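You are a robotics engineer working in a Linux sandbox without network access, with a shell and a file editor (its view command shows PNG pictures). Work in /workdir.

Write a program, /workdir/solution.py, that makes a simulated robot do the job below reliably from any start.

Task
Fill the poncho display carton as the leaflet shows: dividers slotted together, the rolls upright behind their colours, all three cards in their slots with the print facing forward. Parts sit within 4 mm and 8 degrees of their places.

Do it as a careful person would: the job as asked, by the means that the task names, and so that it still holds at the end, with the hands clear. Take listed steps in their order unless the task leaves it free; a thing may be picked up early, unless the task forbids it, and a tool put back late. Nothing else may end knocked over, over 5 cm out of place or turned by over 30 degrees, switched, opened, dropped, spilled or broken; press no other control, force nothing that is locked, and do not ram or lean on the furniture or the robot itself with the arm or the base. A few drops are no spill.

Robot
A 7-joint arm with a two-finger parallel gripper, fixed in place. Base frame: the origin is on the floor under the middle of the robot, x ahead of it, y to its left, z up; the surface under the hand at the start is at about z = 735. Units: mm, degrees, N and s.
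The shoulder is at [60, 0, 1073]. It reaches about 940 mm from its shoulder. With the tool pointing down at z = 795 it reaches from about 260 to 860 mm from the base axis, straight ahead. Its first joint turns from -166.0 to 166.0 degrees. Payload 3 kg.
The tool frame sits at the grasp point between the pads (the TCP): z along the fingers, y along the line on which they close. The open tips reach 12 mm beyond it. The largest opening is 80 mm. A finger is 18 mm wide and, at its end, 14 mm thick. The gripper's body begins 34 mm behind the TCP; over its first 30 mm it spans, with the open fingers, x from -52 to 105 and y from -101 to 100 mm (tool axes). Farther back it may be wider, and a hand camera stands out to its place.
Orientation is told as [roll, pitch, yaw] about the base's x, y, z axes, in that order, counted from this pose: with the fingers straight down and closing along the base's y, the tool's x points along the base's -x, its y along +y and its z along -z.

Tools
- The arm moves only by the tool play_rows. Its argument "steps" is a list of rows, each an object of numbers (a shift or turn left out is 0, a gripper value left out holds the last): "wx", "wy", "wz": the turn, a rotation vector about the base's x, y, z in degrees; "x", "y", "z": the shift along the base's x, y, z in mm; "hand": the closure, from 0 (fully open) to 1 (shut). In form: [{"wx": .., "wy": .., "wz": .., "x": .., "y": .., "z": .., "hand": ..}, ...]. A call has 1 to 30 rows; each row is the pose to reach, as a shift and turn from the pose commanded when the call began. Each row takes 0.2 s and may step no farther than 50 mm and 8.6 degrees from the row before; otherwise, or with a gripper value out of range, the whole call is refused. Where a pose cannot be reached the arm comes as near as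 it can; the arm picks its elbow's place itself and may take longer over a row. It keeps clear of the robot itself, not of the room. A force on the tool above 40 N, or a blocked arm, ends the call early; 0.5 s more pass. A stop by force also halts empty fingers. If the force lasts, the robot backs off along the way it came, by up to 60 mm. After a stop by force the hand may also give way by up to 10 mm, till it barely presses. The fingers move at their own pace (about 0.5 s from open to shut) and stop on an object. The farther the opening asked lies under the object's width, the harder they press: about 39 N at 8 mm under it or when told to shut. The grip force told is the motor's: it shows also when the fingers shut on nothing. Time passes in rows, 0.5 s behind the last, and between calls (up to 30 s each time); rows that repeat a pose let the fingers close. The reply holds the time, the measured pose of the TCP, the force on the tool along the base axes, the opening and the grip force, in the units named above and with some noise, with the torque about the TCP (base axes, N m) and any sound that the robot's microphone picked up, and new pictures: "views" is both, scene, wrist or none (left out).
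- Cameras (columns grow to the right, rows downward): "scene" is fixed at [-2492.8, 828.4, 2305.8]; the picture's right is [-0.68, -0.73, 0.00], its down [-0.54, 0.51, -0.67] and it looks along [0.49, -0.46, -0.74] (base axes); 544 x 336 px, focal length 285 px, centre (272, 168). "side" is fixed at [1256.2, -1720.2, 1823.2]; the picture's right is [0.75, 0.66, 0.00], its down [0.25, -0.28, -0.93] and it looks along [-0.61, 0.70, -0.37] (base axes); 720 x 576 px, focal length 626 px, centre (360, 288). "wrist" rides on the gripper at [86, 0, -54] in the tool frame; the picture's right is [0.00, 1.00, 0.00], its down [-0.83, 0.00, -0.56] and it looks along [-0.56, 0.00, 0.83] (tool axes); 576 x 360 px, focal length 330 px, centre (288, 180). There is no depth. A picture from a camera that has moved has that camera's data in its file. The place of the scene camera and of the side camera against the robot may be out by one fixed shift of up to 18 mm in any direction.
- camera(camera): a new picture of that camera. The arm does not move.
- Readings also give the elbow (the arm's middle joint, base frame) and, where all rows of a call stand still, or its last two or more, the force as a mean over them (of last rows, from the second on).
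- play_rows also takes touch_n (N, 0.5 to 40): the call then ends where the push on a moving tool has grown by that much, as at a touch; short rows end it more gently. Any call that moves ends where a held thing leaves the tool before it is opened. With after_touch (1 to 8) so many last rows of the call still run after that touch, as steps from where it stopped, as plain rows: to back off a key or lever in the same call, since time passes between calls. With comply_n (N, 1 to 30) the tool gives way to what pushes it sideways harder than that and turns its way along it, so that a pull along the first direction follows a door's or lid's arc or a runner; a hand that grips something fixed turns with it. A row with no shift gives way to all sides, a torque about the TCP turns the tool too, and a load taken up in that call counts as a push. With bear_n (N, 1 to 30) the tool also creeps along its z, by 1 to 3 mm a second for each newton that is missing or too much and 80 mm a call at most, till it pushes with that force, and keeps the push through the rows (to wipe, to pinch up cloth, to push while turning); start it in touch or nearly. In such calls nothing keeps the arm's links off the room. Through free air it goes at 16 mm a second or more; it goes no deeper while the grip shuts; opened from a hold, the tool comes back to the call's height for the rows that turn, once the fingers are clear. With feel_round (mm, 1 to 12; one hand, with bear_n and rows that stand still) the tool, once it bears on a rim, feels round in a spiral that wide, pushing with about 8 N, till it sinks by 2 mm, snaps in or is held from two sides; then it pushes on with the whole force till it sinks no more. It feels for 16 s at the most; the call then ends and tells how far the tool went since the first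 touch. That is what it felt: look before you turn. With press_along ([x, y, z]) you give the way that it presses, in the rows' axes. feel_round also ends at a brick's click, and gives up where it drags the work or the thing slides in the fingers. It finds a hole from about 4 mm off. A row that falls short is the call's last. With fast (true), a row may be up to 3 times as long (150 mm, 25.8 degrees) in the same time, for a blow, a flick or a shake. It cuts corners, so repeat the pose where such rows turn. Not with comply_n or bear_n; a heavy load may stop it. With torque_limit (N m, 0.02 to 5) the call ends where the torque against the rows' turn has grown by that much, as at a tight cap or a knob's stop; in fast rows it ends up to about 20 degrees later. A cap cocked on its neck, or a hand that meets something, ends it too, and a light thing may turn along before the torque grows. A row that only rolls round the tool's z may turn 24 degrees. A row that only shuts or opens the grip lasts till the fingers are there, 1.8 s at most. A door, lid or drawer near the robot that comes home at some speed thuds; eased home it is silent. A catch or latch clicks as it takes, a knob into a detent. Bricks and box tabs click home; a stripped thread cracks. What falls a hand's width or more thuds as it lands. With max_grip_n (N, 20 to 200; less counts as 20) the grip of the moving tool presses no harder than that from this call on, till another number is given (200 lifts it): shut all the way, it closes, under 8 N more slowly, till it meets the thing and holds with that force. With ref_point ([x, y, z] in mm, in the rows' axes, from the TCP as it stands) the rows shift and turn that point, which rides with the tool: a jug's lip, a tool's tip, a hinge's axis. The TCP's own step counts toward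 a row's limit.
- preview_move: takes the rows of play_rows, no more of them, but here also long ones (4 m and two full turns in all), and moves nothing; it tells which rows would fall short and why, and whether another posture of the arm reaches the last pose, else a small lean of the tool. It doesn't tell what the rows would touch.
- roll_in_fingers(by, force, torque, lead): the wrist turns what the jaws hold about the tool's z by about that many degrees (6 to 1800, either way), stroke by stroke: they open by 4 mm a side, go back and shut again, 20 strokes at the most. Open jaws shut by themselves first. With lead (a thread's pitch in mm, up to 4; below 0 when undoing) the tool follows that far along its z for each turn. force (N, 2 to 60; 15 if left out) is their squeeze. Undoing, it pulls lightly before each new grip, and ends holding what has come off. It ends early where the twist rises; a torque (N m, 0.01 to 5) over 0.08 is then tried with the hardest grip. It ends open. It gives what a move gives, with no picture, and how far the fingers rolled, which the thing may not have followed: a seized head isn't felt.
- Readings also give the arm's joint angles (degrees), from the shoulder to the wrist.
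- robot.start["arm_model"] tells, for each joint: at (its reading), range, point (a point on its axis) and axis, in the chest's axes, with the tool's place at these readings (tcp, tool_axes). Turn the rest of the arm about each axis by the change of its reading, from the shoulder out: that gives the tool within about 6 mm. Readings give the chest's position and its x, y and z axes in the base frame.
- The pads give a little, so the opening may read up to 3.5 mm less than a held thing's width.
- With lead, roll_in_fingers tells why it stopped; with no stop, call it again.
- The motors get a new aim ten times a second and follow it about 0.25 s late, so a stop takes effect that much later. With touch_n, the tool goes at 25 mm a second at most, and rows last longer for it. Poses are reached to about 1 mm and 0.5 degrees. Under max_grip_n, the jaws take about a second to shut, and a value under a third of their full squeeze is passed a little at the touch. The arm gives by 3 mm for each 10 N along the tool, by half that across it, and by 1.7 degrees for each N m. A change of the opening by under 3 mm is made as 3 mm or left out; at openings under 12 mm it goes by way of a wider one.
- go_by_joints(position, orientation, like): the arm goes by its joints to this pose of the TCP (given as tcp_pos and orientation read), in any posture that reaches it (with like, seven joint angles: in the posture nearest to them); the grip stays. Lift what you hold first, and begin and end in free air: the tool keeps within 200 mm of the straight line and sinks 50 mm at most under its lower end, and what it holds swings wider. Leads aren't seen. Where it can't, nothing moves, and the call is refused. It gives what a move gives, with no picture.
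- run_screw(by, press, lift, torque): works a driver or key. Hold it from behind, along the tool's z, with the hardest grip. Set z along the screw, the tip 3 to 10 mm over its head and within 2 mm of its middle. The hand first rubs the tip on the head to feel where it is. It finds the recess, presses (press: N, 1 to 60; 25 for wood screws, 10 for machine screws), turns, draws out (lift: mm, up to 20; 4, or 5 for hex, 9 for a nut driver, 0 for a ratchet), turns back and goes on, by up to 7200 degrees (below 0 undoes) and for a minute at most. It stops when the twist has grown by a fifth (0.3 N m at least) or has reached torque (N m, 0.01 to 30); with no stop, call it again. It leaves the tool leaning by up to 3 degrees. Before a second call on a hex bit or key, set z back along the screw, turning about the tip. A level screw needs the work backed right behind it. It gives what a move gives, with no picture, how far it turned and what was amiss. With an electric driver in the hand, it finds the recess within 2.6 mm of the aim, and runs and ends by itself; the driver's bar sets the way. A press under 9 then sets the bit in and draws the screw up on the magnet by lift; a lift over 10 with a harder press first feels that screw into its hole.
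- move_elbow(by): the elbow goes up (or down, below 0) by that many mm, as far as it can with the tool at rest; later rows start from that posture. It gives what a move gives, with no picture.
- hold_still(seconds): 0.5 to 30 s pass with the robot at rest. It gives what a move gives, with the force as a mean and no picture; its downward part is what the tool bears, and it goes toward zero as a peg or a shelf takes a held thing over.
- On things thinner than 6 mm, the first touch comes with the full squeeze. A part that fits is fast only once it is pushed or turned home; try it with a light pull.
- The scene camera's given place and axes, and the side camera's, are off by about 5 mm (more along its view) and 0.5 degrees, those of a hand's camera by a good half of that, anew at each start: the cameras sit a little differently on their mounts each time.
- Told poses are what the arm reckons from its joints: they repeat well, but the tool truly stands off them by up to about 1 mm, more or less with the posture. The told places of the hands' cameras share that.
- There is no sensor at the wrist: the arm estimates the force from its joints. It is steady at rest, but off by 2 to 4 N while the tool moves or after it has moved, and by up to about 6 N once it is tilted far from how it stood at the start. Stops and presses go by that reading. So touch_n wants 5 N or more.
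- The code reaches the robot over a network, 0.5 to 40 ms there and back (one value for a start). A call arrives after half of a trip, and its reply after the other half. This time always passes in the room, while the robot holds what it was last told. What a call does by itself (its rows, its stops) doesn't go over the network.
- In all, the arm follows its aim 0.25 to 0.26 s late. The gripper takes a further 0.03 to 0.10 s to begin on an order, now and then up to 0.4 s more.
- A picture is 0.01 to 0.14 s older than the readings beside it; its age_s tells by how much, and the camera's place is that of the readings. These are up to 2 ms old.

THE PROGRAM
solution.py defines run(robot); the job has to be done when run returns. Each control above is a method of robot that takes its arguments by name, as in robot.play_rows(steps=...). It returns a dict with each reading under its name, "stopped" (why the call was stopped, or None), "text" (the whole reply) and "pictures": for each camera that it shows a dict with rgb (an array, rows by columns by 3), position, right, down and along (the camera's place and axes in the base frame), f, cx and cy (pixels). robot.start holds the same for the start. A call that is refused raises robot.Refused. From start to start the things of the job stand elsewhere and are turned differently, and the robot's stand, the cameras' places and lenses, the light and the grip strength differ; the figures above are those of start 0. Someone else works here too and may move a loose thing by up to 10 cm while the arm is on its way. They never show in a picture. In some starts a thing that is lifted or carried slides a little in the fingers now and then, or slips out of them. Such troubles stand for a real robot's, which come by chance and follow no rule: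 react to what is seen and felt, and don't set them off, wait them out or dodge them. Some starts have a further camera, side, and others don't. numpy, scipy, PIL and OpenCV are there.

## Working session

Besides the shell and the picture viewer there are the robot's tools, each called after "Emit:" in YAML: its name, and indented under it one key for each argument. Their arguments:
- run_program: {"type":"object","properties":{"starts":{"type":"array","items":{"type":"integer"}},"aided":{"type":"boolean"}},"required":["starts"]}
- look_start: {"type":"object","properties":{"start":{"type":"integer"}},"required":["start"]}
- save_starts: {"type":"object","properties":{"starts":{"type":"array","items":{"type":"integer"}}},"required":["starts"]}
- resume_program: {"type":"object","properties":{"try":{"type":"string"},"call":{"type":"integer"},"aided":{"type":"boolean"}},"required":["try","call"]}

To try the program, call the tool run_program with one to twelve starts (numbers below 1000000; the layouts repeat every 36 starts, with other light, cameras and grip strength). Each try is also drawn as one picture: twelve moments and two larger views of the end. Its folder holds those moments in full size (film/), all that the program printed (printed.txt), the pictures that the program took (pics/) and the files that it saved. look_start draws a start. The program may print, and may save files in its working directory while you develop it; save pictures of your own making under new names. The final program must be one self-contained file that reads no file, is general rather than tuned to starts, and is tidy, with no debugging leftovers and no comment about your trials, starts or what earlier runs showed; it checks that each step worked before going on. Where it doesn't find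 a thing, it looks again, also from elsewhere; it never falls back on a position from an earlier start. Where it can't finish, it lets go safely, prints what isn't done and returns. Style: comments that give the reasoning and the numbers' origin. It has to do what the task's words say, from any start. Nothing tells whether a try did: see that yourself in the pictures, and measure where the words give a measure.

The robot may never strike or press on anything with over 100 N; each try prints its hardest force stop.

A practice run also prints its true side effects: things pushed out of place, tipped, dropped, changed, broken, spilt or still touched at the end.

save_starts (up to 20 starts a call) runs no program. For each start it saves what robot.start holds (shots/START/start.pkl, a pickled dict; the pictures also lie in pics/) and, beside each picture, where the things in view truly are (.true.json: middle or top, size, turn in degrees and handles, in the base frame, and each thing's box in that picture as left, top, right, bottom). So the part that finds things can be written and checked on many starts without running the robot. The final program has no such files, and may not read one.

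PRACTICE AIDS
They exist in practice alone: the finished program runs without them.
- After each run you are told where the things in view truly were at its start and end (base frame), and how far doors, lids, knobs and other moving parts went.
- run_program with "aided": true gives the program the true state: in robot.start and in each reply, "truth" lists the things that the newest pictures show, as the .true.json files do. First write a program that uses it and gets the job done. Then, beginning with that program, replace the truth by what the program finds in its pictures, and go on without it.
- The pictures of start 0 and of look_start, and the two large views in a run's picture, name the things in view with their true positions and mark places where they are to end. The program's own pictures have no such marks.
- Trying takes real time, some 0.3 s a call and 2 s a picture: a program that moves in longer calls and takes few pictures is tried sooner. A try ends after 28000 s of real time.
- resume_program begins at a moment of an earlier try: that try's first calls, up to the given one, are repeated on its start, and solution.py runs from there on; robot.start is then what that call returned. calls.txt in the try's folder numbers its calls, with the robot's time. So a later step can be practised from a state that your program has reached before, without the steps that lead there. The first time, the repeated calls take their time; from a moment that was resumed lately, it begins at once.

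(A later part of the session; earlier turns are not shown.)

```bash
cd /workdir && grep -n -E "^##|STOP" runs/046_start177/log.txt | grep -v -E "## (track|tap|seated|sheet|grip|pressed|roll)|stopped in row [0-9]+:? touch" | cut -c1-220 | head -60; echo; sed -n 150,186p runs/046_start180/log.txt | grep -E "^##" | cut -c1-200
```

```text
2:## spot 0
5:## spot 5
8:## spot 24
25:## cal 8 0.20 [-0.92  0.22 -0.29] [435.29 506.1  747.22] 44.92
28:## rack [-0.2   0.35  0.  ] 19
183:## placed yellow True 0.08
202:## placed yellow True 0.08
221:## placed yellow True 0.08
240:## placed red True -0.12
253:209 t=417.9 fit_rolls/fit_roll/check_carton/look_at/go  p=[ -56.61 -352.44  194.18] F=[1.6, 0.4, -0.7] w=0.0 g=13.1 q3=2.1 STOP: stopped in row 3: the held thing left the tool; the commanded pose is now the measured 
254:## TROUBLE it slipped out of the fingers
262:## cells 4
266:## cells 4
288:## placed red True 0.38
307:## placed red True -0.32
326:## placed blue True -0.12
345:## placed blue True 0.08
359:296 t=560.8 fit_rolls/fit_roll/check_carton/look_at/go/swing  p=[  -3.21 -170.39  254.58] F=[-4.4, 5.5, 7.6] w=0.0 g=16.5 q3=8.7 STOP: the held thing left the tool; the commanded pose is now the measured one | heard:
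360:## TROUBLE it slipped out of the fingers
367:## cells 8
371:## cells 8
403:## FOUND [  54.48 -287.18   22.4 ] [ 0.94 -0.34  0.  ] [-0.31 -0.86 -0.41] 0.59
414:## FOUND [  54.24 -287.29   22.46] [ 0.94 -0.34 -0.  ] [-0.33 -0.92  0.23] 0.64
431:## placed green False -0.52
450:## placed green True -0.32
469:## placed green True 0.28
477:## cells 11
481:## cells 11
513:## FOUND [  54.65 -287.24   21.97] [ 0.94 -0.33  0.  ] [ 0.04  0.11 -0.99] 0.60
524:## FOUND [  54.31 -287.21   22.26] [ 0.94 -0.33  0.01] [ 0.27  0.76 -0.59] 0.65
525:## RAISE 75 78.00 False 62 [-0.21  0.15 -0.97]
530:## REACHED [-0.34 -0.17 -0.08]
537:## set down -0.02
545:## cells 11
549:## cells 11
571:## placed blue True -0.32
579:## cells 12

## FOUND [-68.59 274.5   28.06] [-0.01  1.   -0.02] [1.   0.01 0.03] 0.67
## FOUND [-68.57 274.41  27.51] [ 0.01 -1.    0.  ] [1.   0.01 0.03] 0.71
## WAYS [0.11 0.11 0.47 0.47]
## sheet left_short_divider [-0.36 -0.83  0.  ] 0.45
## grip left short divider 0 90 0.00 0 20
## track 24 [ 0.19 -0.15] 0.09
## tap 0 True [ 0.26 -0.68 37.  ] -28.84
## seated left_short_divider 0 -6 True -0.20 [ 0.26 -0.4  -0.2 ]
```

```bash
cd /workdir && sed -n 900,1400p solution.py
```

```text
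                return spot
        raise Trouble('there is no room on the mat')

    def find_carton(self):
        """Find the carton from where the hand is, or else along an arc round the robot."""
        arm, rim_z = self.arm, TABLE + TABLE_TO_MAT + RIM
        azimuth = np.degrees(np.arctan2(arm.tool[1, 3], arm.tool[0, 3]))
        for turn in (None, 0, 30, -30, 60, -60):
            if turn is not None:
                arm.swing(looking_at(apply(pose(rz=azimuth + turn), [610, 0, rim_z]), azimuth + turn, 460, 10))
            view = arm.look()
            carton, agree = fit_edges(view, spot_carton(view, rim_z), RIM_EDGES, (5.0, 2.0), True)
            if agree >= 16:     # two thirds of the marks on the short walls
                self.carton = carton
                return
        raise Trouble('the carton was not found')

    def calibrate(self):
        """Measure the camera's mount and the carton together.

        The hand turns and tilts between the views: an error of the mount turns with it, the carton doesn't.
        If the carton is moved meanwhile the views disagree, and it begins anew.
        """
        for _ in range(3):
            self.find_carton()
            views, cartons = [], []
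            for point, yaw, distance, pitch in (((0, 0), -60, 280, 0), ((0, 90), 0, 300, 0), ((0, -90), 0, 300, 0),
                                                ((-110, 0), 90, 300, 0), ((50, 0), 90, 300, 0), ((0, 0), 90, 270, 30),
                                                ((0, 0), 180, 280, 0), ((0, 0), 180, 260, 20)):
                view = self.look_at(self.carton, (*point, RIM), yaw, distance, pitch)
                # The mount's error shifts the carton by up to 15 mm from view to view, so each finds it afresh.
                carton, agree = fit_edges(view, spot_carton(view, self.carton[2, 3] + RIM), RIM_EDGES,
                                          (5.0, 3.0, 1.5), True)
                if agree >= 12:
                    views.append(view)
                    cartons.append(carton)
            if len(views) >= 6:
                mount, carton, error = fit_mount(views, cartons)
                if error < 0.4:     # pixels, which are about a millimetre each
                    self.arm.mount, self.carton = mount, carton
                    return
        raise Trouble('the views of the carton do not agree')

    def follow_carton(self, view, guess):
        """Measure the carton near a guess; True if a third of the short walls shows, as a held part hides much."""
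        carton, agree = fit_edges(view, guess, RIM_EDGES, (4.0, 1.5))
        if agree >= 8:
            self.carton = carton
        return agree >= 8

    def check_carton(self, yaw):
        """Measure the carton anew, and search for it if it has been moved.

        The hand is turned as it will be for the next step, so that the arm's own errors are much the same.
        """
        for _ in range(2):
            for distance, pitch in ((300, 0), (400, 25)):
                if self.follow_carton(self.look_at(self.carton, (0, 0, RIM), yaw, distance, pitch), self.carton):
                    return
            for side in (0, 60, -60):
                view = self.look_at(self.carton, (0, side, RIM), yaw, 450, 25)
                if self.follow_carton(view, spot_carton(view, self.carton[2, 3] + RIM)):
                    break
        raise Trouble('the carton was not found')

    def find_mat(self, guess):
        """Measure the mat by its front and left edges; gives the picture, which shows the stands.

        If the edges aren't near the guess, the sheets in their stands are sought from higher up for a better one.
        """
        waiting = [sheet for sheet in DIVIDERS + CARDS if sheet.name not in self.done]
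        grid = shift_grid(120, 120, 2.0)

        def match(view, mat):
            shift, clarity = peak(grid, sum(outline_score(view, mat @ sheet.stand, sheet, grid, 2.0, False)
                                            for sheet in waiting))
            return clarity, mat @ pose(*shift)

        self.arm.set_jaws(80)
        for pitch in (0, 10, 20):
            view = self.look_at(guess, (-50, 275, 56), 0, 335, pitch / 2)
            mat, agree = fit_edges(view, guess, MAT_EDGES, (12.0, 2.0))
            if agree >= 10:     # half of the marks on the left edge
                self.mat = mat
                return view
            view = self.look_at(guess, (-40, 275, 56), 0, 450, pitch)
            guess = max((match(view, guess @ pose(rz=turn)) for turn in range(-20, 21, 2)), key=first)[1]
        raise Trouble('the stands were not found')

    def learn_tints(self, view):
        """Note the sheets' tints while they are in their stands, in case one has to be searched for."""
        def tint(sheet):
            face = patch(0.4 * sheet.length, 0.6 * sheet.height, 0.9 * sheet.height)
            return np.nanmedian(tint_of(view.colours(apply(self.mat @ sheet.stand, face))), 0)

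        brown = np.median([tint(sheet) for sheet in DIVIDERS], 0)
        self.tints.update({sheet.name: tint(sheet) if is_card(sheet) else brown for sheet in DIVIDERS + CARDS})


# ---------------------------------------------------------------- fitting the dividers and cards
# The force reading is off by up to 4 N in motion, so a touch is taken at 7 to 9 N, well under what harms card.

class SheetWork(Workplace):
    """Takes sheets from their stands by their faces and puts them into their slots."""

    def see_sheet(self, sheet, foot, reach=25, least=0.28):
        """The frame, shifted along its y by up to `reach` to where the sheet stands; None if it is not there.

        Its outline has to show with the `least` contrast: as a rule, about half of that which counts in full.
        """
        self.arm.set_jaws(80)
        for distance, pitch in ((260, 0), (300, 12)):
            view = self.look_at(foot, (0, 0, sheet.height), 0, distance, pitch)
            grid = shift_grid(3 + sheet.height / 15, reach, 0.4)    # it may lean by 4 degrees in its gap
            shift, clarity = peak(grid, outline_score(view, foot, sheet, grid, 1.0))
            if clarity > least:
                return foot @ pose(0, shift[1])
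        return None

    def plan_grip(self, sheet, foot):
        """The grip nearest to the middle and to upright with which the arm reaches both the stand and the slot.

        Where reach is short, the hand tilts toward the robot in the sheet's plane, and the sheet is leaned as far
        as its stand allows. The last divider is always leaned, to keep the hand off the header card behind it.
        Gives the grip, the foot frame so leaned, and which way the hand is turned.
        """
        seat, obstacles = self.carton @ sheet.seat, self.obstacles()
        leans = (-3.5,) if sheet is DIVIDERS[-1] else (0.0, -2.5)
        options = [(tilt + shift / 3 - lean - depth / 2 + (side < 0), tilt, shift, lean, depth, side)
                   for tilt in range(0, 48, 3) for shift in range(0, sheet.length // 2 - 12, 6)
                   for lean in leans for depth in sheet.depths for side in (90, -90)]
        for _, tilt, shift, lean, depth, side in sorted(options):
            grip = pose(0, -shift, sheet.height - depth, rx=tilt) @ pose(rz=side) @ DOWN
            leaning = foot @ pose(ry=lean)
            tools = leaning @ grip, raised(seat @ grip, 24)     # the last 24 mm may be left to press_home
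            if (all(reachable(raised(tool, up)) for tool in tools for up in (0, 25))
                    and all(room_for(tool, THICKNESS, obstacles) > 2 for tool in tools)
                    and room_for(grip, 20, edge_of(sheet, sheet.height)) > 3):
                return grip, leaning, side
        raise Trouble(f'the {sheet.name} is out of reach')

    def take_sheet(self, sheet, foot):
        """Grip a sheet and draw it out of its stand; gives the grip and which way the hand is turned."""
        arm = self.arm
        grip, foot, side = self.plan_grip(sheet, foot)
        tool = foot @ grip
        # Wide enough for a leaning sheet, and narrow enough to pass between the dividers, 43 mm apart.
        arm.set_jaws(18 + sheet.height / 5 if is_card(sheet) else 22)
        # To the last divider, and from it, the hand passes 15 mm farther in front of the header card.
        aside = pose(*(foot[:3, 0] * (-15 if sheet is DIVIDERS[-1] else 0)))
        above = tool @ pose(z=-46)
        self.go(within_reach(aside @ tool @ pose(z=-70)))
        self.move(aside @ above, above, tool, touch_n=8)
        if not arm.grasp(THICKNESS, 40):
            raise Trouble(f'the fingers missed the {sheet.name}')
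        # The pads centre the sheet between them; in its plane, the hand's measured error stays in the grip.
        shift, turn = difference(grip, inverse(foot) @ arm.tool)
        grip = pose(0, *(grip[1:3, 3] + shift[1:]), rx=turn[0]) @ pose(*-grip[:3, 3]) @ grip
        self.travel = TRAVEL + sheet.height / 3
        self.put_back = partial(self.put_in_stand, sheet, grip)
        self.move(foot @ pose(z=RAIL + 4) @ inverse(foot) @ tool, step=6)
        self.move(within_reach(aside @ foot @ pose(z=40) @ inverse(foot) @ tool), step=15)
        return grip, side

    def settle(self, standing):
        """Lower the held sheet onto its foot; gives how far over the pose the hand then stands.

        A sheet that hangs askew is turned square in the fingers by this, but its corner sticks and
        stops each push after a few degrees. So the push is renewed until the hand sinks no more.
        """
        arm = self.arm
        self.go(raised(standing, 45))
        for _ in range(10):
            level = arm.tool[2, 3]
            arm.move(raised(standing, (arm.tool - standing)[2, 3] + 3), raised(standing, -12), step=3, touch_n=12)
            if arm.tool[2, 3] > level - 1:
                break
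        return (arm.tool - standing)[2, 3]

    def level_on_mat(self, sheet, grip):
        """Stand the held sheet on the mat, which squares it up and shows how far it has slid; gives the new grip."""
        spot = self.free_spot(edge_of(sheet, 0), grip, THICKNESS, self.clutter(sheet))
        grip = raised(grip, self.settle(spot @ grip))
        self.put_back = partial(self.put_in_stand, sheet, grip)
        return grip

    def feel_for_gap(self, across, tall):
        """Move the held sheet over a rail, in steps smaller than its play in the gap, until it sinks.

        A tall one would only lean, so it is lifted for each step.
        """
        arm = self.arm
        for _ in range(20):
            level = arm.tool[2, 3]
            if tall:
                self.move(raised(arm.aim, 4))
            arm.bear_down(0.6 * across)
            if arm.tool[2, 3] < level - 2.5:
                return True
        return False

    def put_in_stand(self, sheet, grip):
        """Set the held sheet on the near rail of the spare stand, find the gap from there and let go."""
        arm, stand = self.arm, self.mat @ spare_stand(sheet)
        for beside in (-5, -8, -3):
            on_rail = stand @ pose(beside, z=RAIL) @ grip
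            self.settle(on_rail)
            found = self.feel_for_gap(stand[:3, 0], grip[2, 3] > 50)
            arm.bear_down((0, 0))
            if found or (arm.tool - on_rail)[2, 3] < 3 - RAIL:
                break
        arm.set_jaws(14)
        self.move(arm.aim @ pose(z=-40), step=12)

    def enter_slot(self, sheet, grip, aside):
        """One attempt to lower the sheet into its slot; gives how far the hand stopped over its seat, or None.

        The slot is hardly longer than the sheet. So the sheet goes in tipped, one corner first and a little
        inward; it is then moved against that end of the slot and levelled, which brings the other corner in.
        """
        arm, seat = self.arm, self.carton @ sheet.seat @ pose(0, aside)
        slot_depth, corner = RIM - sheet.seat[2, 3], pose(0, -sheet.tab / 2)
        tip, inward = np.degrees(min(14 / sheet.tab, 0.12)), min(3.0, sheet.tab / 50)

        def at(across, along, height, tip=0.0):
            return (seat @ pose(across, along, slot_depth) @ corner @ pose(rx=tip) @ inverse(corner)
                    @ pose(z=height) @ grip)

        # A tilted hand may come near the rim or the rolls before the sheet is home; it stops short of them.
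        seated, obstacles = at(0, -0.7, -slot_depth), self.obstacles()
        lowest = next((up for up in range(-6, 24) if room_for(raised(seated, up), 14, obstacles) > 2), 24)
        deepest, hover = lowest - slot_depth, 35
        self.go(at(0, inward, 60, tip))
        # A corner that lands on the rim is lifted a little and tried beside, in steps of the slot's play.
        for across in (0, -0.6, 0.6, 0, -1.2, 1.2, -0.6, 0.6, -1.8, 1.8):
            self.move(at(across, inward, hover, tip), rest=2)
            entered = arm.move(at(across, inward, -4, tip), at(across, -1.5, -4, tip),
                               at(across, -1.0, max(-16, deepest), tip), at(across, -0.7, max(-22, deepest)),
                               step=3, touch_n=8)
            if entered or abs((arm.tool - at(across, inward, 0, tip))[2, 3]) > 2:
                break
            hover = 6
        if entered and deepest < -22:
            arm.move(at(across, -0.7, deepest), step=4, touch_n=9)
        short = (arm.tool - seated)[2, 3]
        if entered and short < max(lowest + 3, 12):     # it may have slid down in the fingers by that much
            return short
        self.move(raised(arm.aim, slot_depth + 30 - short), step=8)
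        return None

    def insert_sheet(self, sheet, grip, side):
        """Lower the held sheet into its slot; gives how far the hand stopped over its seat.

        A miss means that the sheet has slid in the fingers or has met the slot's end. So it is squared up, the
        carton is measured again, and from the third attempt on the aim is varied along the slot.
        """
        for aside in (0, 0, 1.5, -1.5, 2.5, -2.5, 4, -4):
            self.check_carton(wrap(side + heading(sheet.seat), 45))
            short = self.enter_slot(sheet, grip, aside)
            if short is not None:
                return short
            grip = self.level_on_mat(sheet, grip)
        raise Trouble(f'the {sheet.name} does not go into its slot')

    def press_home(self, sheet):
        """Press on the sheet's top with the shut fingertips; gives how high it stands over its seat."""
        arm, top = self.arm, self.carton @ sheet.seat @ pose(z=sheet.height + 12)
        # The hand keeps its long side along the carton's. On a short divider it presses with one fingertip.
        touching = top @ (pose(7, rz=90) if heading(sheet.seat) else pose()) @ DOWN
        arm.set_jaws(0, 20)
        self.go(within_reach(raised(touching, 32)))
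        arm.move(raised(touching, 32), raised(touching, -6), step=3, touch_n=7)
        high = (arm.tool - touching)[2, 3]
        self.move(within_reach(raised(touching, 35)))
        return high

    def fit_sheet(self, sheet, foot):
        """Take a sheet to its seat, to within 3 of the 4 mm allowed. One that jams is drawn out again."""
        for _ in range(3):
            high = self.insert_sheet(sheet, *self.take_sheet(sheet, foot))
            self.let_go(14)
            if abs(high) > 1.5:
                high = self.press_home(sheet)
            if abs(high) < 3.0:
                return
            foot = raised(self.carton @ sheet.seat, high)
        raise Trouble(f'the {sheet.name} does not go home')


def spare_stand(sheet):
    """The empty stand with the most room round it: the second, as the first is close to the table's edge."""
    return DIVIDERS[0 if sheet is DIVIDERS[0] else 1].stand


# ---------------------------------------------------------------- fitting the rolls

class RollWork(Workplace):
    """Takes rolls that stand on the mat and puts them into their cells."""

    def __init__(self, robot):
        super().__init__(robot)
        self.false_caps = []    # seen as standing rolls, but not there to take: a leaning roll looks like that

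    def survey_rolls(self):
        """Find the rolls that stand on the mat. Two pictures must agree, or a cap at another height could mislead."""
        self.arm.set_jaws(80)
        views, sightings = [], []
        for point, yaw, distance, pitch in (((-30, -270), 0, 350, 12), ((-30, -240), 90, 430, 25),
                                            ((-30, -60), 0, 430, 20), ((-30, 0), 90, 430, 25)):
            views.append(self.look_at(self.mat, (*point, ROLL_HEIGHT), yaw, distance, pitch))
            sightings += find_rolls(views[-1], self.mat @ pose(-20, -130), 260, 380)
            self.rolls = []
            for roll in sightings:
                u, v, _ = apply(inverse(self.carton), roll.place)
                outside = abs(u) > CARTON_DEPTH / 2 or abs(v) > CARTON_WIDTH / 2
                known = any(np.linalg.norm(roll.place - other.place) < 30 for other in self.rolls + self.false_caps)
                if outside and not known and sum(roll_shows(view, roll) for view in views) > 1:
                    self.rolls.append(roll)
                    self.tints.setdefault(roll.colour, roll.tint)
            if len(self.rolls) >= len(self.empty_cells()):
                return

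    def rolls_in_carton(self):
        """The rolls that are seen upright in cells, by the cells' names."""
        self.arm.set_jaws(80)
        seen = {}
        for yaw, distance, pitch in ((90, 330, 25), (0, 380, 25)):
            view = self.look_at(self.carton, (0, 0, RIM), yaw, distance, pitch)
            self.follow_carton(view, self.carton)
            seen.update({cell.name: roll for roll in find_rolls(view, self.carton @ pose(z=4), 70, 95)
                         for cell in CELLS if np.linalg.norm(roll.place - apply(self.carton, cell.place)) < 10})
            if len(seen) == len(CELLS):
                break
        return seen

    def roll_grip(self, roll):
        """The most upright tool pose for a roll that is within reach and leaves the hand room, and its lean.

        The fingers close along a diagonal if they can, where the neighbours are farthest away.
        """
        obstacles = self.obstacles(but=roll)
        for lean in sorted(range(-36, 37, 4), key=abs):
            options = []
            for yaw in range(-135, 225, 15):
                tool = (pose(*roll.place, rz=heading(self.mat) + yaw)
                        @ pose(z=ROLL_GRIP + min(abs(lean) / 3, 5), ry=lean) @ DOWN)
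                if reachable(tool) and reachable(raised(tool, 30)):
                    room = room_for(tool, 60, obstacles)
                    if room > 2:
                        options.append((min(room, 8) - abs(yaw - 45) / 90, yaw, tool))
            if options:
                return max(options)[2], lean
        return None, None

    def take_roll(self, colour):
        """Pick up the handiest roll of that colour, after a look from close by; gives the hand's lean."""
        arm = self.arm
        options = [(roll, *self.roll_grip(roll)) for roll in self.rolls if roll.colour == colour]
        options = [option for option in options if option[1] is not None]
        if not options:
            raise Trouble(f'no {colour} roll stands within reach')
        roll, tool, lean = min(options, key=lambda option: (abs(option[2]), np.linalg.norm(option[0].place)))
        arm.set_jaws(60)        # 7 mm to spare on each side
        self.false_caps.append(roll)
        self.go(within_reach(tool @ pose(z=-85)))
        view = arm.look()
        near = [seen.place for seen in find_rolls(view, pose(*roll.place), 8, 8) if seen.colour == colour]
        place = near[0] if near else roll.place
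        if np.linalg.norm(place - roll.place) > 4 or not (near or roll_shows(view, roll)):
            raise Trouble(f'the {colour} roll is not where it was seen')
        tool = pose(*(place - roll.place)) @ tool
        self.move(tool @ pose(z=-42))
        self.move(tool, touch_n=8)
        if not arm.grasp(2 * ROLL_RADIUS, 25):      # a light grip, as a roll may be soft
            raise Trouble(f'the fingers missed the {colour} roll')
        self.false_caps.pop()
        self.rolls = [other for other in self.rolls if other is not roll]
        self.put_back = partial(self.set_roll_down, inverse(pose(*place, rz=heading(self.mat))) @ tool)
        self.move(raised(tool, 30), step=15)
        return lean

    def set_roll_down(self, grip, rest=np.eye(4)):
        """Put the held roll on a free spot of the mat; `rest` is its foot frame against that spot."""
        resting = self.free_spot(apply(rest, ROLL_OUTLINE), rest @ grip, 60, self.clutter()) @ rest @ grip
        self.go(raised(resting, 35))
        self.arm.move(raised(resting, -12), step=4, touch_n=9)
        self.let_go(60)

    def fit_roll(self, cell):
        """Fill a cell. Only an upright hand fits among the rolls, so a roll that is far off is first set nearer."""
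        arm = self.arm
        for _ in range(3):
            if not self.take_roll(cell.colour):
                break
            self.put_back()
            self.survey_rolls()
        else:
            raise Trouble(f'the {cell.name} cannot be taken from above')
        for _ in range(3):
            # Turned by 45 degrees, the fingers go down in the cell's corners, between the neighbours.
            self.check_carton(45)
            seated = self.carton @ pose(*cell.place, rz=45) @ pose(z=ROLL_GRIP) @ DOWN
            self.move(raised(seated, 125), raised(seated, 78), rest=2)
            arm.move(raised(seated, -5), touch_n=9, step=6)
            # On the dividers it would stop 56 mm short; 20 mm allow for a roll that has slid in the fingers.
            if (arm.tool - seated)[2, 3] < 20:
                self.let_go(54)
                return
        raise Trouble(f'the {cell.name} does not go into its cell')


# ---------------------------------------------------------------- finding and pushing what has fallen

def pushing_hands():
    """Poses of the shut hand that push along x with a fingertip's lowest edge at the origin; each with its ease.

    The hand may lean aside or ahead and may turn, to keep its body off the carton. Its tips are 18 by 28 mm together.
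    """
    tips = np.array(list(product((-9, 9), (-14, 14), (12,))))
    for aside, ahead, yaw in product((0, -10, 10, -20, 20, -28, 28, -36, 36), (0, 8, 15, 22, 30), range(0, 360, 15)):
        tool = pose(rx=aside, ry=ahead) @ pose(rz=yaw) @ DOWN
        corners = apply(tool, tips)
        lead = corners @ (1, 0, -3)     # a thin edge is met by the corners that are foremost and low
        x, y, _ = corners[lead > lead.max() - 1].mean(0)
        yield 1 - (abs(aside) + ahead + 30 * (yaw % 90 > 0)) / 200, pose(-x, -y, -corners[:, 2].min()) @ tool


class Rescue(Workplace):
    """What the rescues of sheets and of rolls have in common."""

    def __init__(self, robot):
        super().__init__(robot)
        self.rng = np.random.default_rng(0)
        self.tried = []     # tool poses from which a fallen part has been tackled; they aren't used twice

    def views_round(self, place):
        """Pictures of a place on the mat's plan from all sides that the arm reaches."""
        self.arm.set_jaws(80)
        views, target = [], apply(self.mat, (*place, 20))
        for yaw, pitch in ((-80, 0), (0, 0), (0, 30), (90, 0), (180, 0)):
            tools = [self.at_travel_height(looking_at(target, heading(self.mat) + yaw + turn, 380, pitch))
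                     for turn in (0, -20, 20, -40, 40)]
            tool = next(filter(reachable, tools), None)
            if tool is not None:
                self.go(tool)
                views.append(self.arm.look())
        return views or [self.arm.look()]

    def search(self, score, way, size, gaps, earlier=None):
        """The best guess at a thing that lies near a way (two points on the mat's plan), and its score."""
        def at_rest(guesses, gap):
            # A thing lies flat, or has its lowest edge on the ground, the stands or the carton.
            seen = inverse(self.mat) @ guesses
            u, v, z = (seen[:, :3, 3] - (seen[:, :3, 1:3] * np.sign(seen[:, 2:3, 1:3])) @ size / 2).T
            borne = ((np.abs(seen[:, 2, 0]) > 0.9) | ((z < RAIL + 4 + gap) & (u > TABLE_FRONT))
                     | ((np.abs(u) < 100) & (np.abs(v) < 125)))
            # Off the mat there is nothing to hold it up, and the leaflet bounds the place behind.
            u, v, z = seen[:, :3, 3].T
            propped = (z < 30 + gap) | ((u > -175) & (np.abs(v) < 385))
            return score(guesses, gap) * (borne & propped & (TABLE_FRONT < u) & (u < 175))

        # So many guesses that some come within the widest gap of the truth; a fiftieth lie round an earlier one.
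        places = np.linspace(*way, 250000) + self.rng.normal(0, 60, (250000, 2))
        guesses = self.mat @ scatter(self.rng, places, *size)
        if earlier is not None:
            guesses[::50] = vary(self.rng, np.tile(earlier, (5000, 1, 1)), np.linspace(0, 15, 5000))
        guess, clarity = climb(self.rng, at_rest, guesses, gaps)
        return guess, clarity

    def plan_push(self, slides, surface, clutter):
        """The tool's poses before and after the best of some slides, and the thing's foot frame after it.

        A slide is what it gains, the fingertip's frames before and after, and the thing's new foot frame.
        The fingertip goes up to 7 mm lower where it can, so that it doesn't ride over a thin edge. It may skim the
        ground and the rails, but the hand keeps 3 mm from what is taller, or 1 mm if there is no other way.
        """
        tall = clutter[clutter[:, 2] > self.mat[2, 3] + RAIL + 1]
        options = [(gain * ease, start @ hand, end @ hand, after) for (gain, start, end, after), (ease, hand)
                   in product(slides, pushing_hands())]
        for margin, (gain, start, end, after) in product((3, 1), sorted(options, key=first, reverse=True)):
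            path = np.array([start, end, between(start, end, 0.5)])
            lowest = None
            for up in np.arange(0.0, -7.1, -0.5):
                if not all(self.room(tool, 0, clutter) > 0.3 and room_for(tool, 0, tall) > margin
                           for tool in raised(path, up)):
                    break
                lowest = up
            if (lowest is not None and room_for(raised(start, lowest), 0, surface) > 3 and self.approachable(start)
                    and unlike(raised(start, lowest), self.tried, 8)):
                return raised(start, lowest), raised(end, lowest), after
        return None

    def push(self, slides, surface, clutter):
        """Push a lying thing; gives the foot frame where it is then expected, or None if there is no way.

        The fingertip first feels for the ground and stays 1 mm over it, or it would drag the loose board along.
        """
        arm, plan = self.arm, self.plan_push(slides, surface, clutter)
        if plan is None:
            return None
        start, end, after = plan
```

```bash
cd /workdir && sed -n 1400,1924p solution.py
```

```text
        start, end, after = plan
        self.tried.append(start)
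        arm.set_jaws(0, 20)
        self.go(raised(start, 25))
        self.move(raised(start, 6), step=8, touch_n=10)
        touched = not arm.move(raised(start, -3), step=1.5, touch_n=6)
        up = max((arm.tool - start)[2, 3] + 1.0, -1.0) if touched else 0.0
        self.move(raised(start, up))
        # After a mere touch the fingertip may have met the ground, so it goes on a little higher.
        if not arm.move(raised(end, up), step=4, touch_n=7) and 'limit' not in arm.stopped:
            arm.move(raised(arm.aim, 1.5), raised(end, up + 1.5), step=4, touch_n=6)
        self.move(pose(*(-4 * unit((end - start)[:3, 3]))) @ arm.aim, raised(arm.aim, 40), step=12)
        return after


# ---------------------------------------------------------------- bringing a fallen sheet back
# A sheet may only be gripped by its faces. One that lies flat is pushed until an edge stands out over the board's
# front or over a rail, and is scooped up there. It goes into a stand in whatever way that grip allows, and is
# turned by further grips from stand to stand until it is upright with its print to the front.

LANE = 180.0    # the v at which there is most room to push: between the carton and the stands
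# Wedge angles and openings for scooping, from the gentlest on; the opening keeps the upper finger off the sheet.
SCOOPS = ((0, 16), (0, 26), (15, 16), (15, 26), (15, 50), (15, 80), (30, 26), (30, 50), (30, 80),
          (45, 30), (45, 42), (45, 54), (55, 36), (55, 56))


def sides_of(sheet):
    """A frame in the middle of each edge, with z pointing outward, and the edge's length."""
    shoulder = TAB_HEIGHT * (sheet.tab < sheet.length)
    return [(pose(z=sheet.height), sheet.length), (pose(rx=180), sheet.tab),
            *((pose(0, way * sheet.length / 2, (sheet.height + shoulder) / 2, rx=-90 * way), sheet.height - shoulder)
              for way in (-1, 1))]


def heights_over(sheet, foot, points):
    """How high the points within a lying sheet's outline stand over its underside."""
    x, y, z = apply(inverse(foot), points).T
    inside = (np.abs(y) < sheet.length / 2 - 3) & (np.abs(z - sheet.height / 2) < sheet.height / 2 - 3)
    return x[inside] * np.sign(foot[2, 0]) + THICKNESS / 2


def bite(sheet, grip):
    """The share of a pad's face that lies on the sheet."""
    _, y, z = apply(grip @ pose(rz=90), patch(9, -8, 12, pitch=2)).T
    return np.mean((np.abs(y) < np.where(z > TAB_HEIGHT, sheet.length, sheet.tab) / 2) & (z > 0) & (z < sheet.height))


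def ways_to_stand(sheet):
    """The foot frames with which a sheet can stand in a stand, each with the regrips that it leaves to do."""
    for quarters, turn in product((0, 1, -1, 2), (0, 180)):
        foot = (pose(z=(sheet.length if quarters % 2 else sheet.height) / 2, rx=90 * quarters, rz=turn)
                @ pose(z=-sheet.height / 2))
        yield max(abs(quarters), turn > 0 and is_card(sheet)), foot


def regrips_left(sheet, foot):
    """How many regrips a sheet needs, given its foot frame against a stand; 3 if it isn't square in that stand."""
    for regrips, standing in ways_to_stand(sheet):
        due, seen = (apply(frame, (0, 0, sheet.height / 2)) for frame in (standing, foot))
        if np.all(np.abs(seen - due) < (4 + due[2] / 12, 24, 5)) and np.all((foot * standing).sum(0)[:3] > 0.96):
            return regrips
    return 3


def in_stand(sheet, foot):
    """Whether a sheet is between a stand's rails, however it is turned in its plane; on them it would topple."""
    x, y, z = apply(foot, face_of(sheet)).T
    return abs(foot[0, 0]) > 0.98 and z.min() < RAIL + 4 and abs(x[z.argmin()]) < 4 and abs(y[z.argmin()]) < 60


def upright(sheet, foot):
    """The foot frame, swung and shifted until the sheet stands on the level z = 0 in the plane x = 0."""
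    turned = pose(0, foot[1, 3], rx=np.degrees(np.arctan2(-foot[1, 2], foot[2, 2]))) @ pose(rz=180 * (foot[0, 0] < 0))
    return raised(turned, -apply(turned, face_of(sheet))[:, 2].min())


def scoop(foot, grip, face, wedge, opening):
    """The stages that lead to a grip on a sheet whose underside is hard to get at.

    The hand comes in steeper than the sheet by the wedge angle. The lower finger passes under the near
    edge and swings it up about the far one until the sheet lies along the fingers. The jaws close as fast
    as the edge rises and pinch it while it is still askew, before it can slide off the finger.
    Each stage is the tool's pose, the opening there, and whether the jaws are to pinch. They do so from 12 mm
    on, as small changes of a narrower opening go by way of a wider one.
    """
    seen = apply(inverse(grip), face)
    near, far = seen[np.abs(seen[:, 0]) < 11, 2].min(), seen[:, 2].max()
    up = np.sign((foot @ grip)[2, 1])
    for part in np.linspace(0, 1, 7):
        swung, askew = wedge * part, wedge * (1 - part)
        pinched = THICKNESS + (12 - near) * np.tan(np.radians(askew))
        width = min(opening - 2 * (far - near) * np.sin(np.radians(swung)), opening * (1 - part))
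        width = max(width, pinched) if part else opening
        aside = up * (width - (THICKNESS if part else 12)) / 2 * (wedge > 0)
        yield (foot @ grip @ pose(z=far, rx=up * swung) @ pose(z=near - far, rx=up * askew) @ pose(0, aside, -near),
               width, width <= max(pinched, 12))


class SheetRescue(Rescue, SheetWork):
    """Brings a sheet that has fallen back into a stand."""

    def sheet_judge(self, sheet, views, near=None):
        """The score for guesses at a sheet; with `near`, only for those within 50 mm of that frame."""
        # A tint is stronger in full light than it was in the stand, and the header's back is white.
        tints = [self.tints[sheet.name] * k for k in (1, 1.2)] + [self.tints['ONE SIZE card']] * (sheet is CARDS[0])
        corners = np.array([(0, -0.5, 0), (0, 0.5, 0), (0, 0.5, 1), (0, -0.5, 1)])
        panels = np.array([apply(foot, corners * (0, length, height)) for foot, length, height in self.panels(sheet)])
        leaflet = apply(self.mat, np.vstack([LEAFLET, LEAFLET + (-25, 15, 0)]))     # with a margin
        score = sheet_score(views, sheet, tints, panels, leaflet)
        if near is None:
            return score
        return lambda guesses, gap: score(guesses, gap) * (np.linalg.norm((guesses - near)[:, :3, 3], axis=1) < 50)

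    def spot_sheet(self, sheet, expected):
        """Look for a sheet where it is expected, then all along its way to the carton, then farther off.

        Gives the pictures and the guess. A sheet scores about 0.5 when it stands and 0.7 when it lies; the wider
        the search, the higher a chance pattern may score, most of all in the dividers' brown.
        """
        search = partial(self.search, size=(sheet.length, sheet.height), gaps=(10, 7, 5, 4, 3, 2.2, 1.6, 1.2))
        ways = [(sheet.stand[:2, 3], (-40, 0)), ((-100, 275), (60, 275)), ((-40, 0), (-40, 0)),
                ((-40, 350), (-40, -350))]
        views, guess = [], None
        if expected is not None:
            guess = expected @ pose(z=sheet.height / 2)
            ways.insert(0, (self.on_plan(guess),) * 2)
            views = self.views_round(self.on_plan(guess))
            guess, clarity = search(self.sheet_judge(sheet, views, guess), ways[0], earlier=guess)
            if clarity > (0.35 if is_card(sheet) else 0.46):
                return views, guess
        for way in ways:
            # A guess that is doubtful, or off the middle of the pictures, is looked at again.
            place = np.mean(way, 0)
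            for _ in range(2):
                views = views[-10:] + self.views_round(place)
                guess, clarity = search(self.sheet_judge(sheet, views), way, earlier=guess)
                place, looked_at = self.on_plan(guess), place
                if clarity > 0.6 and np.linalg.norm(place - looked_at) < 70:
                    break
            if clarity > (0.52 if is_card(sheet) else 0.56):
                return views, guess
        raise Stuck(f'the {sheet.name} was not found')

    def find_fallen_sheet(self, sheet, expected):
        """A sheet's foot frame. The pictures are a few millimetres off in depth, so what bears it corrects them."""
        views, guess = self.spot_sheet(sheet, expected)
        stand, to_middle = self.mat @ spare_stand(sheet), pose(z=sheet.height / 2)
        foot = inverse(stand) @ guess @ inverse(to_middle)
        if in_stand(sheet, foot):       # the rails hide its foot, so it is seen too high
            return right_way_round(views, sheet, stand @ upright(sheet, foot) @ to_middle)
        foot = right_way_round(views, sheet, guess)
        ground = apply(self.mat @ pose((BOARD_FRONT + BOARD_BACK) / 2),
                       shift_grid((BOARD_BACK - BOARD_FRONT) / 2, BOARD_SIDE, 10).reshape(-1, 3))
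        sunk = max(min(heights_over(sheet, foot, points).max(initial=0.0), most)
                   for points, most in ((ground, 5), (self.clutter(sheet), 2)))
        return raised(foot, sunk * (abs(foot[2, 0]) > 0.8))

    def rescue_grips(self, sheet, foot, clutter, least_bite):
        """The grips on a sheet's rim that get it nearer to standing right: cost, grip and way to stand.

        A full bite counts most, then the regrips left, then a square grip near the middle with the hand upright.
        """
        face, stand = face_of(sheet), self.mat @ spare_stand(sheet)
        ways = [way for way in ways_to_stand(sheet) if way[0] < regrips_left(sheet, inverse(stand) @ foot)]
        for (side, length), depth in product(sides_of(sheet), (12, 5, -2)):
            for along, angle, turn in product(np.linspace(8 - length / 2, length / 2 - 8, int(length) // 16 + 1),
                                              range(-60, 61, 15), (90, -90)):
                grip = side @ pose(0, along, -depth, rx=angle) @ pose(rz=turn) @ DOWN
                if (foot @ grip)[2, 2] > 0.4 or bite(sheet, grip) < least_bite or room_for(grip, 20, face) < 5:
                    continue
                for regrips, standing in ways:
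                    tool = stand @ standing @ grip
                    if tool[2, 2] < -0.2 and self.room(tool, 14, clutter) > 3 and self.approachable(tool):
                        awkward = 20 * tool[2, 2] + abs(grip[1, 3]) / 10 + abs(angle) / 4
                        yield 40 * regrips + awkward - 120 * bite(sheet, grip), grip, standing
                        break

    def plan_rescue(self, sheet, foot, least_bite):
        """The stages that pick a fallen sheet up, the grip, and how it goes into its stand."""
        face, clutter = face_of(sheet), self.clutter(sheet)
        held_fast = in_stand(sheet, inverse(self.mat @ spare_stand(sheet)) @ foot)      # so it can't be swung
        options = [(cost + wedge + opening / 5, wedge, opening, grip, standing)
                   for cost, grip, standing in self.rescue_grips(sheet, foot, clutter, least_bite)
                   for wedge, opening in SCOOPS if not (wedge and held_fast)]
        for cost, wedge, opening, grip, standing in sorted(options, key=first):
            entry = next(scoop(foot, grip, face, wedge, opening))[0]
            if (unlike(entry, self.tried, 8)
                    and all(self.room(tool, opening, clutter) > 2 for tool in (entry, entry @ pose(z=-30)))
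                    and room_for(entry, opening, apply(foot, face)) > 3):
                stages = list(scoop(foot, grip, face, wedge, opening))
                if (all(self.room(tool, width, clutter) > 1 for tool, width, _ in stages)
                        and self.approachable(entry @ pose(z=-40)) and self.approachable(stages[-1][0])):
                    return stages, grip, standing
        return None

    def pick_up(self, stages):
        """Go through the stages of a scoop; True if the sheet is then held."""
        arm = self.arm
        entry, opening, _ = stages[0]
        self.tried.append(entry)
        arm.set_jaws(opening)
        self.go(within_reach(raised(entry @ pose(z=-40), 30)))
        if arm.move(entry @ pose(z=-40), touch_n=10):
            arm.move(entry, step=4, touch_n=8)
        if (np.linalg.norm((arm.tool - entry)[:3, 3]) < 4
                and all(arm.move(tool, opening=0 if pinch else width, max_grip_n=20, touch_n=20)
                        for tool, width, pinch in stages[1:])
                and arm.grasp(THICKNESS, 40)):
            self.tried = []
            return True
        arm.set_jaws(max(arm.opening + 6, 16))
        self.move(arm.aim @ pose(z=-30), step=8)
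        return False

    def carry_to_stand(self, sheet, foot, least_bite):
        """Gives the foot frame where the sheet is then expected: `foot` after a miss, None if there is no grip."""
        plan = self.plan_rescue(sheet, foot, least_bite)
        if plan is None:
            return None
        stages, grip, standing = plan
        if not self.pick_up(stages):
            return foot
        # However the sheet hangs, it is to pass 10 mm over the top of a seated header card.
        face = apply(inverse(grip), face_of(sheet))
        hang = max(np.max(-face @ dipped(tool)[2, :3]) for tool in (self.arm.aim, standing @ grip))
        self.travel = max(TRAVEL, 165 + hang)
        self.put_back = partial(self.put_in_stand, sheet, standing @ grip)
        self.move(raised(self.arm.aim, 40), step=8)
        self.put_back()
        return self.mat @ spare_stand(sheet) @ standing

    def slides(self, sheet, foot, limit, distances, setback):
        """The ways in which a fingertip can slide a lying sheet, with its middle staying behind the limit in u.

        It is worth most to bring one corner far to the front while the middle stays back, near the lane.
        `setback` is how much of that worth a slide may lose.
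        """
        face, clutter = apply(foot, face_of(sheet)), self.clutter(sheet)
        upstanding = clutter[clutter[:, 2] > self.mat[2, 3] + 2]
        spread = 0.4 * np.hypot(sheet.length, sheet.height)     # the radius at which its friction acts

        def clashes(frame):
            return np.sum(np.abs(heights_over(sheet, frame, upstanding) - 10) < 6)

        def worth(motion):
            u, v, _ = apply(inverse(self.mat) @ motion, face).T
            return u.mean(), u.mean() / 2 - u.min() - 0.1 * abs(v.mean() - LANE)

        for direction, part, distance in product(range(0, 360, 15), (0, -0.4, 0.4, -0.8, 0.8), distances):
            along = pose(*face.mean(0), rz=heading(self.mat) + direction)
            seen = apply(inverse(along), face)
            aside = np.abs(seen[:, 1] - part * np.abs(seen[:, 1]).max())
            if aside.min() > 3:
                continue
            # The fingertip meets the edge at x, y; it would glance off one that slants too much across its width.
            x, y, z = min(seen[aside <= 3], key=first)
            slant = x - seen[aside < 16, 0].min()
            turn = np.degrees(-y * distance / (spread ** 2 + x ** 2 + y ** 2))
            motion = along @ pose(x + distance, y, rz=turn) @ pose(-x, -y) @ inverse(along)
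            u, gain = np.subtract(worth(motion), (0, worth(np.eye(4))[1] - setback))
            if slant < 13 and gain > 2 and u - 0.15 * distance > limit and clashes(motion @ foot) <= clashes(foot):
                yield (gain * (1 - slant / 40), along @ pose(x - slant - 5, y, z),
                       along @ pose(x - slant / 2 + distance, y, z), motion @ foot)

    def push_sheet(self, sheet, foot, limit, distances, setback=0):
        slides = self.slides(sheet, foot, limit, distances, setback)
        return self.push(slides, apply(foot, face_of(sheet)), self.clutter(sheet))

    def restand(self, sheet):
        """Look, take one step and look again until the sheet stands right in a stand; gives that stand."""
        expected, misses = None, 0
        for _ in range(30):
            self.travel = TRAVEL + 30       # the sheet may lie on top of something
            self.check_carton(0)
            with suppress(Trouble):         # or hide the mat's edge
                self.find_mat(self.mat)
            foot = self.find_fallen_sheet(sheet, expected)
            for stand in (sheet.stand, spare_stand(sheet)):
                if regrips_left(sheet, inverse(self.mat @ stand) @ foot) == 0:
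                    return stand
            # A safe push keeps the sheet's middle on what bears it; a bold one lets it tip onto the next step down.
            u, _, z = apply(inverse(self.mat) @ foot, (0, 0, sheet.height / 2))
            firm, scant = (partial(self.carry_to_stand, sheet, foot, least_bite) for least_bite in (0.8, 0.4))
            safe = partial(self.push_sheet, sheet, foot, FRONT_RAIL + 5 if z > 5 else BOARD_FRONT + 6, (50, 25, 12))
            bold = partial(self.push_sheet, sheet, foot, max(u - 24, TABLE_FRONT + 10), (25, 12))
            if misses > 1:
                remedies = safe, bold, firm, scant
            elif z < RAIL + 4:
                remedies = firm, safe, scant, bold
            else:
                remedies = firm, scant, safe, bold
            # If nothing else goes, a push in any direction may still free it.
            for remedy in (*remedies, partial(bold, setback=40)):
                expected = remedy()
                if expected is not None:
                    misses = misses + 1 if expected is foot else 0
                    break
            else:
                raise Stuck(f'the {sheet.name} lies where the fingers can neither get under it nor push it')
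        raise Stuck(f'the {sheet.name} could not be brought back into a stand')


# ---------------------------------------------------------------- standing a fallen roll up

class RollRescue(Rescue, RollWork):
    """Accounts for all rolls, and stands those that have fallen on the mat again."""

    def find_fallen_roll(self, colour, views):
        """The foot frame of a missing roll, sought between the rolls' place and the carton, then farther off.

        `views` keeps the pictures by place, for the next missing roll. The score is a product of four shares,
        so 0.2 means that two thirds of each agree.
        """
        for way, places in ((((-40, -400), (-40, 120)), [(-40, -280), (-40, -40)]),
                            (((-40, -480), (-40, 400)), [(-40, 200), (-80, -420)])):
            guess = None
            for _ in range(2):
                for place in places if guess is None else [tuple(self.on_plan(guess))]:
                    views[place] = views.get(place) or self.views_round(place)
                score = roll_score(sum(views.values(), []), self.tints[colour], self.roll_outlines())
                guess, clarity = self.search(score, way, (ROLL_HEIGHT, 2 * ROLL_RADIUS), (9, 7, 5, 4, 3, 2.2), guess)
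            if clarity > 0.2:
                return guess @ pose(rx=-90) @ pose(z=-ROLL_HEIGHT / 2)
        return None

    def take_stock(self):
        """Find out which rolls are in their cells, which stand on the mat and which have fallen, the highest first."""
        in_cells, views = self.rolls_in_carton(), {}
        self.done += [name for name, roll in in_cells.items() if roll.colour in name and name not in self.done]
        self.survey_rolls()
        strays = [roll for name, roll in in_cells.items() if roll.colour not in name]
        self.fallen = [pose(*roll.place) for roll in strays]
        missing = (Counter(cell.colour for cell in self.empty_cells())
                   - Counter(roll.colour for roll in self.rolls + strays))
        for colour in missing.elements():
            foot = self.find_fallen_roll(colour, views) if colour in self.tints else None
            if foot is not None:
                self.fallen.append(foot)
        self.fallen.sort(key=lambda foot: -apply(foot, (0, 0, ROLL_HEIGHT / 2))[2])

    def plan_raising(self, foot, clutter):
        """The tool's pose for taking a fallen roll, its opening, the grip and how to put the roll down.

        The hand leans against the roll's axis, so that it comes from above both now and when the roll stands.
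        A roll that can't be stood up at once is first laid down near the robot.
        """
        ways = ([(lean, False) for lean in (0, 20, 35, 45, 55, 65, 75, 90)]
                + [(lean, True) for lean in (90, 70, 110, 50, 130, 145)])
        for (lean, lying), opening, height, way in product(ways, (62, 54), (ROLL_GRIP, 62, 48, 85, 30, 14), (-1, 1)):
            grip = pose(z=height, ry=way * lean) @ DOWN
            rest = pose(z=ROLL_RADIUS, ry=-90 * way) @ pose(z=-ROLL_HEIGHT / 2) if lying else np.eye(4)
            tools = [tool for tool in foot @ pose(rz=np.arange(0, 360, 10)) @ grip
                     if abs(tool[2, 1]) < 0.4 and tool[2, 2] < -0.5 and self.approachable(tool)]
            rooms = [self.room(tool, opening, clutter) for tool in tools]
            options = [(min(room, 10) - 10 * abs(tool[2, 1]), tool) for room, tool in zip(rooms, tools) if room > 2]
            if (options and room_for(grip, 50, ROLL_OUTLINE) > 1
                    and apply(rest, hand_corners(grip, 60))[:, 2].min() > 7):
                with suppress(Trouble):
                    self.free_spot(apply(rest, ROLL_OUTLINE), rest @ grip, 60, clutter)
                    tool = max(options, key=first)[1]
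                    return tool, opening, grip, rest
        return None

    def raise_roll(self, foot):
        """Pick a fallen roll up and put it on the mat; False if it is hemmed in."""
        arm, plan = self.arm, self.plan_raising(foot, self.clutter(foot))
        if plan is None:
            return False
        tool, opening, grip, rest = plan
        arm.set_jaws(opening)
        self.go(raised(tool, 60))
        arm.move(tool, step=6, touch_n=8)
        if not arm.grasp(2 * ROLL_RADIUS, 25):
            raise Trouble('the fingers missed a fallen roll')
        self.fallen, self.false_caps = [other for other in self.fallen if other is not foot], []
        self.travel, self.put_back = TRAVEL + 30, partial(self.set_roll_down, grip, rest)
        self.move(raised(arm.aim, 60), step=15)
        self.put_back()
        return True

    def nudges(self, foot):
        """The slides, lengthwise or across, that bring a lying roll to where it can be taken; short ones gain most."""
        clutter, outline = self.clutter(foot), apply(foot, ROLL_OUTLINE)
        in_the_way = cKDTree(clutter[clutter[:, 2] > outline[:, 2].min() + 5])
        middle = apply(foot, (0, 0, ROLL_HEIGHT / 2))
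        for turn, distance in product((0, 90, 180, 270), range(25, 250, 25)):
            along = pose(*middle, rz=heading(foot @ pose(ry=-90)) + turn)
            shift = distance * along[:3, 0]
            u, v, _ = apply(inverse(self.mat), middle + shift)
            free = [in_the_way.query(outline + part * shift)[0].min() for part in (0, 0.25, 0.5, 0.75, 1)]
            if (abs(foot[2, 2]) < 0.3 and min(free[1:]) > min(free[0] - 1, 6) and u > BOARD_FRONT + 30
                    and abs(v) < BOARD_SIDE - 60 and self.plan_raising(pose(*shift) @ foot, clutter)):
                # The fingertip pushes level with the axis, or higher up where there is less room.
                for back, up in ((23, 0), (17, 20)) if turn % 180 else ((50, 0), (50, 10)):
                    yield (100 + min(free[-1], 30) - distance / 4, along @ pose(-back - 5, 0, up),
                           along @ pose(distance - back, 0, up), pose(*shift) @ foot)

    def nudge_roll(self, foot):
        return self.push(self.nudges(foot), apply(foot, ROLL_OUTLINE), self.clutter(foot)) is not None

    def ready_cells(self):
        """The empty cells that no fallen roll comes near and for which a roll stands on the mat."""
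        def covered(cell):
            offsets = [apply(foot, ROLL_OUTLINE) - apply(self.carton, cell.place) for foot in self.fallen]
            return any(np.linalg.norm(offset[:, :2], axis=1).min() < ROLL_RADIUS + 9 for offset in offsets)

        return [cell for cell in self.empty_cells()
                if not covered(cell) and any(roll.colour == cell.colour for roll in self.rolls)]

    def tidy_rolls(self):
        """Stand the fallen rolls up. One that is hemmed in waits until the others are out of its way."""
        for _ in range(10):
            self.travel = TRAVEL + 30
            self.take_stock()
            if any(map(self.raise_roll, self.fallen)):
                continue
            if self.ready_cells() or not any(map(self.nudge_roll, self.fallen)):
                return


# ---------------------------------------------------------------- the whole job

class Job(SheetRescue, RollRescue):
    """Takes the leaflet's steps in their order, and mends what goes wrong on the way."""

    def __init__(self, robot):
        super().__init__(robot)
        self.mishaps = 0

    def empty_hand(self):
        """Put back what is still held, or else set it down where it is, and draw the open hand away."""
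        arm = self.arm
        for _ in range(3):
            with suppress(Trouble):
                if arm.held_width:
                    self.put_back()
        with suppress(Trouble):
            if arm.held_width:
                arm.move(raised(arm.aim, -400), touch_n=8)
        arm.set_jaws(np.clip(arm.opening + 10, 22, 80))
        arm.move(within_reach(arm.aim @ pose(z=-40)), step=12, touch_n=15)
        self.travel = TRAVEL

    def recover(self, trouble):
        """Make ready for another attempt, unless that is of no use; the count only guards against endless ones."""
        self.mishaps += 1
        if isinstance(trouble, Stuck) or self.mishaps > 16:
            raise trouble
        self.empty_hand()

    def fit_sheets(self, sheets):
        for sheet in sheets:
            in_doubt = False
            while sheet.name not in self.done:
                try:
                    stand = self.restand(sheet) if in_doubt else sheet.stand
                    foot = self.see_sheet(sheet, self.mat @ stand)
                    if foot is None:
                        raise Trouble(f'the {sheet.name} is not in its stand')
                    self.fit_sheet(sheet, foot)
                    self.done.append(sheet.name)
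                except Trouble as trouble:
                    self.recover(trouble)
                    # A sheet that slipped out may have dropped back into its stand, so that is looked at first.
                    in_doubt = in_doubt or not isinstance(trouble, Lost)

    def check_cells(self):
        """Count a cell as filled only if a roll of its colour is seen standing in it."""
        seen = self.rolls_in_carton()
        wrong = [cell.name for cell in CELLS if cell.name not in seen or seen[cell.name].colour != cell.colour]
        self.done = [name for name in self.done if name not in wrong]

    def fit_rolls(self):
        in_doubt = False
        while self.empty_cells():
            try:
                if in_doubt or not self.ready_cells():
                    self.tidy_rolls()
                    in_doubt = False
                    if self.empty_cells() and not self.ready_cells():
                        raise Stuck('a roll has fallen where it cannot be found or taken')
                else:
                    cell = self.ready_cells()[0]
                    self.fit_roll(cell)
                    self.done.append(cell.name)
                    if not self.empty_cells():
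                        self.check_cells()
                        if self.empty_cells():
                            raise Trouble('a roll does not stand in its cell')
            except Trouble as trouble:
                self.recover(trouble)
                in_doubt = True

    def check_cards(self):
        """Count a card as fitted only if it is seen in its slot.

        The slot hides the header's tab, and the white leaflet behind it leaves its outline less contrast.
        """
        for card in CARDS:
            if self.see_sheet(card._replace(tab=card.length), self.carton @ card.seat, 4, 0.18) is None:
                self.done.remove(card.name)
                raise Trouble(f'the {card.name} is not seen in its slot')

    def do(self):
        self.calibrate()
        self.learn_tints(self.find_mat(self.carton))    # the carton stands in the middle of the mat at first
        self.survey_rolls()
        self.fit_sheets(DIVIDERS)
        self.fit_rolls()
        self.fit_sheets(CARDS)
        self.check_cards()      # which leaves the open hand well over the carton


def run(robot):
    job = Job(robot)
    try:
        job.do()
    except (Trouble, robot.Refused) as trouble:
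        print(f'Stopped: {trouble}.')
        with suppress(Trouble, robot.Refused):
            job.empty_hand()
            if job.carton is not None:
                job.move(job.at_travel_height(job.arm.aim), touch_n=15)
    undone = [part.name for part in DIVIDERS + CELLS + CARDS if part.name not in job.done]
    print(f'Not done: {", ".join(undone)}.' if undone else 'The carton is filled.')
```

```bash
cd /workdir && ls runs/*/log.txt | wc -l; grep -h -c "set_jaws" runs/*/log.txt | paste -sd+ | bc; grep -E "set_jaws.*STOP" runs/*/log.txt | cut -c1-260; echo; echo "all force-limit stops in logs from run 030 on:"; grep -E "passed its limit" runs/0[34]*/log.txt | sed -E 's/\(the readings.*//' | cut -c1-250
```

```text
154
runs/046_start180/log.txt:79 t=180.8 fit_sheets/fit_sheet/take_sheet/grasp/set_jaws {'max_grip_n': 40} p=[-69.76 275.35  36.08] F=[0.1, -0.4, -0.2] w=3.9 g=0.1 q3=2.4 STOP: stopped in row 1: the force on the tool passed its limit at 40 N (the readings are from

all force-limit stops in logs from run 030 on:
runs/032_start146/log.txt:235 t=597.6 fit_sheets/restand/rescue/pick_up/<genexpr> {'max_grip_n': 20, 'touch_n': 20} p=[-29.99 241.1  113.79] F=[-3.1, -2.0, 1.8] w=5.7 g=20.0 q3=-19.2 STOP: stopped in row 1: the force on the tool passed its limit at 4
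runs/032_start146/log.txt:1605 t=4238.2 fit_sheets/restand/rescue/pick_up/<genexpr> {'max_grip_n': 20, 'touch_n': 20} p=[ 25.83 261.66  37.79] F=[-3.0, -5.4, 2.9] w=10.5 g=10.4 q3=7.2 STOP: stopped in row 1: the force on the tool passed its limit at 
runs/032_start147/log.txt:1013 t=2360.5 fit_sheets/restand/rescue/pick_up/<genexpr> {'max_grip_n': 20, 'touch_n': 20} p=[-113.25  277.83   60.06] F=[-0.8, -0.5, -0.7] w=2.6 g=41.1 q3=2.5 STOP: stopped in row 1: the force on the tool passed its limit 
runs/037_start169/log.txt:163 t=394.0 fit_sheets/restand/push_sheet/push {'touch_n': 7} p=[ 42.47 348.89  30.47] F=[0.4, 2.9, -0.8] w=0.0 g=0.0 q3=-12.5 STOP: stopped in row 9: the force on the tool passed its limit at 252 N 
runs/046_start180/log.txt:79 t=180.8 fit_sheets/fit_sheet/take_sheet/grasp/set_jaws {'max_grip_n': 40} p=[-69.76 275.35  36.08] F=[0.1, -0.4, -0.2] w=3.9 g=0.1 q3=2.4 STOP: stopped in row 1: the force on the tool passed its limit at 40 N bash: bc: command not found
```

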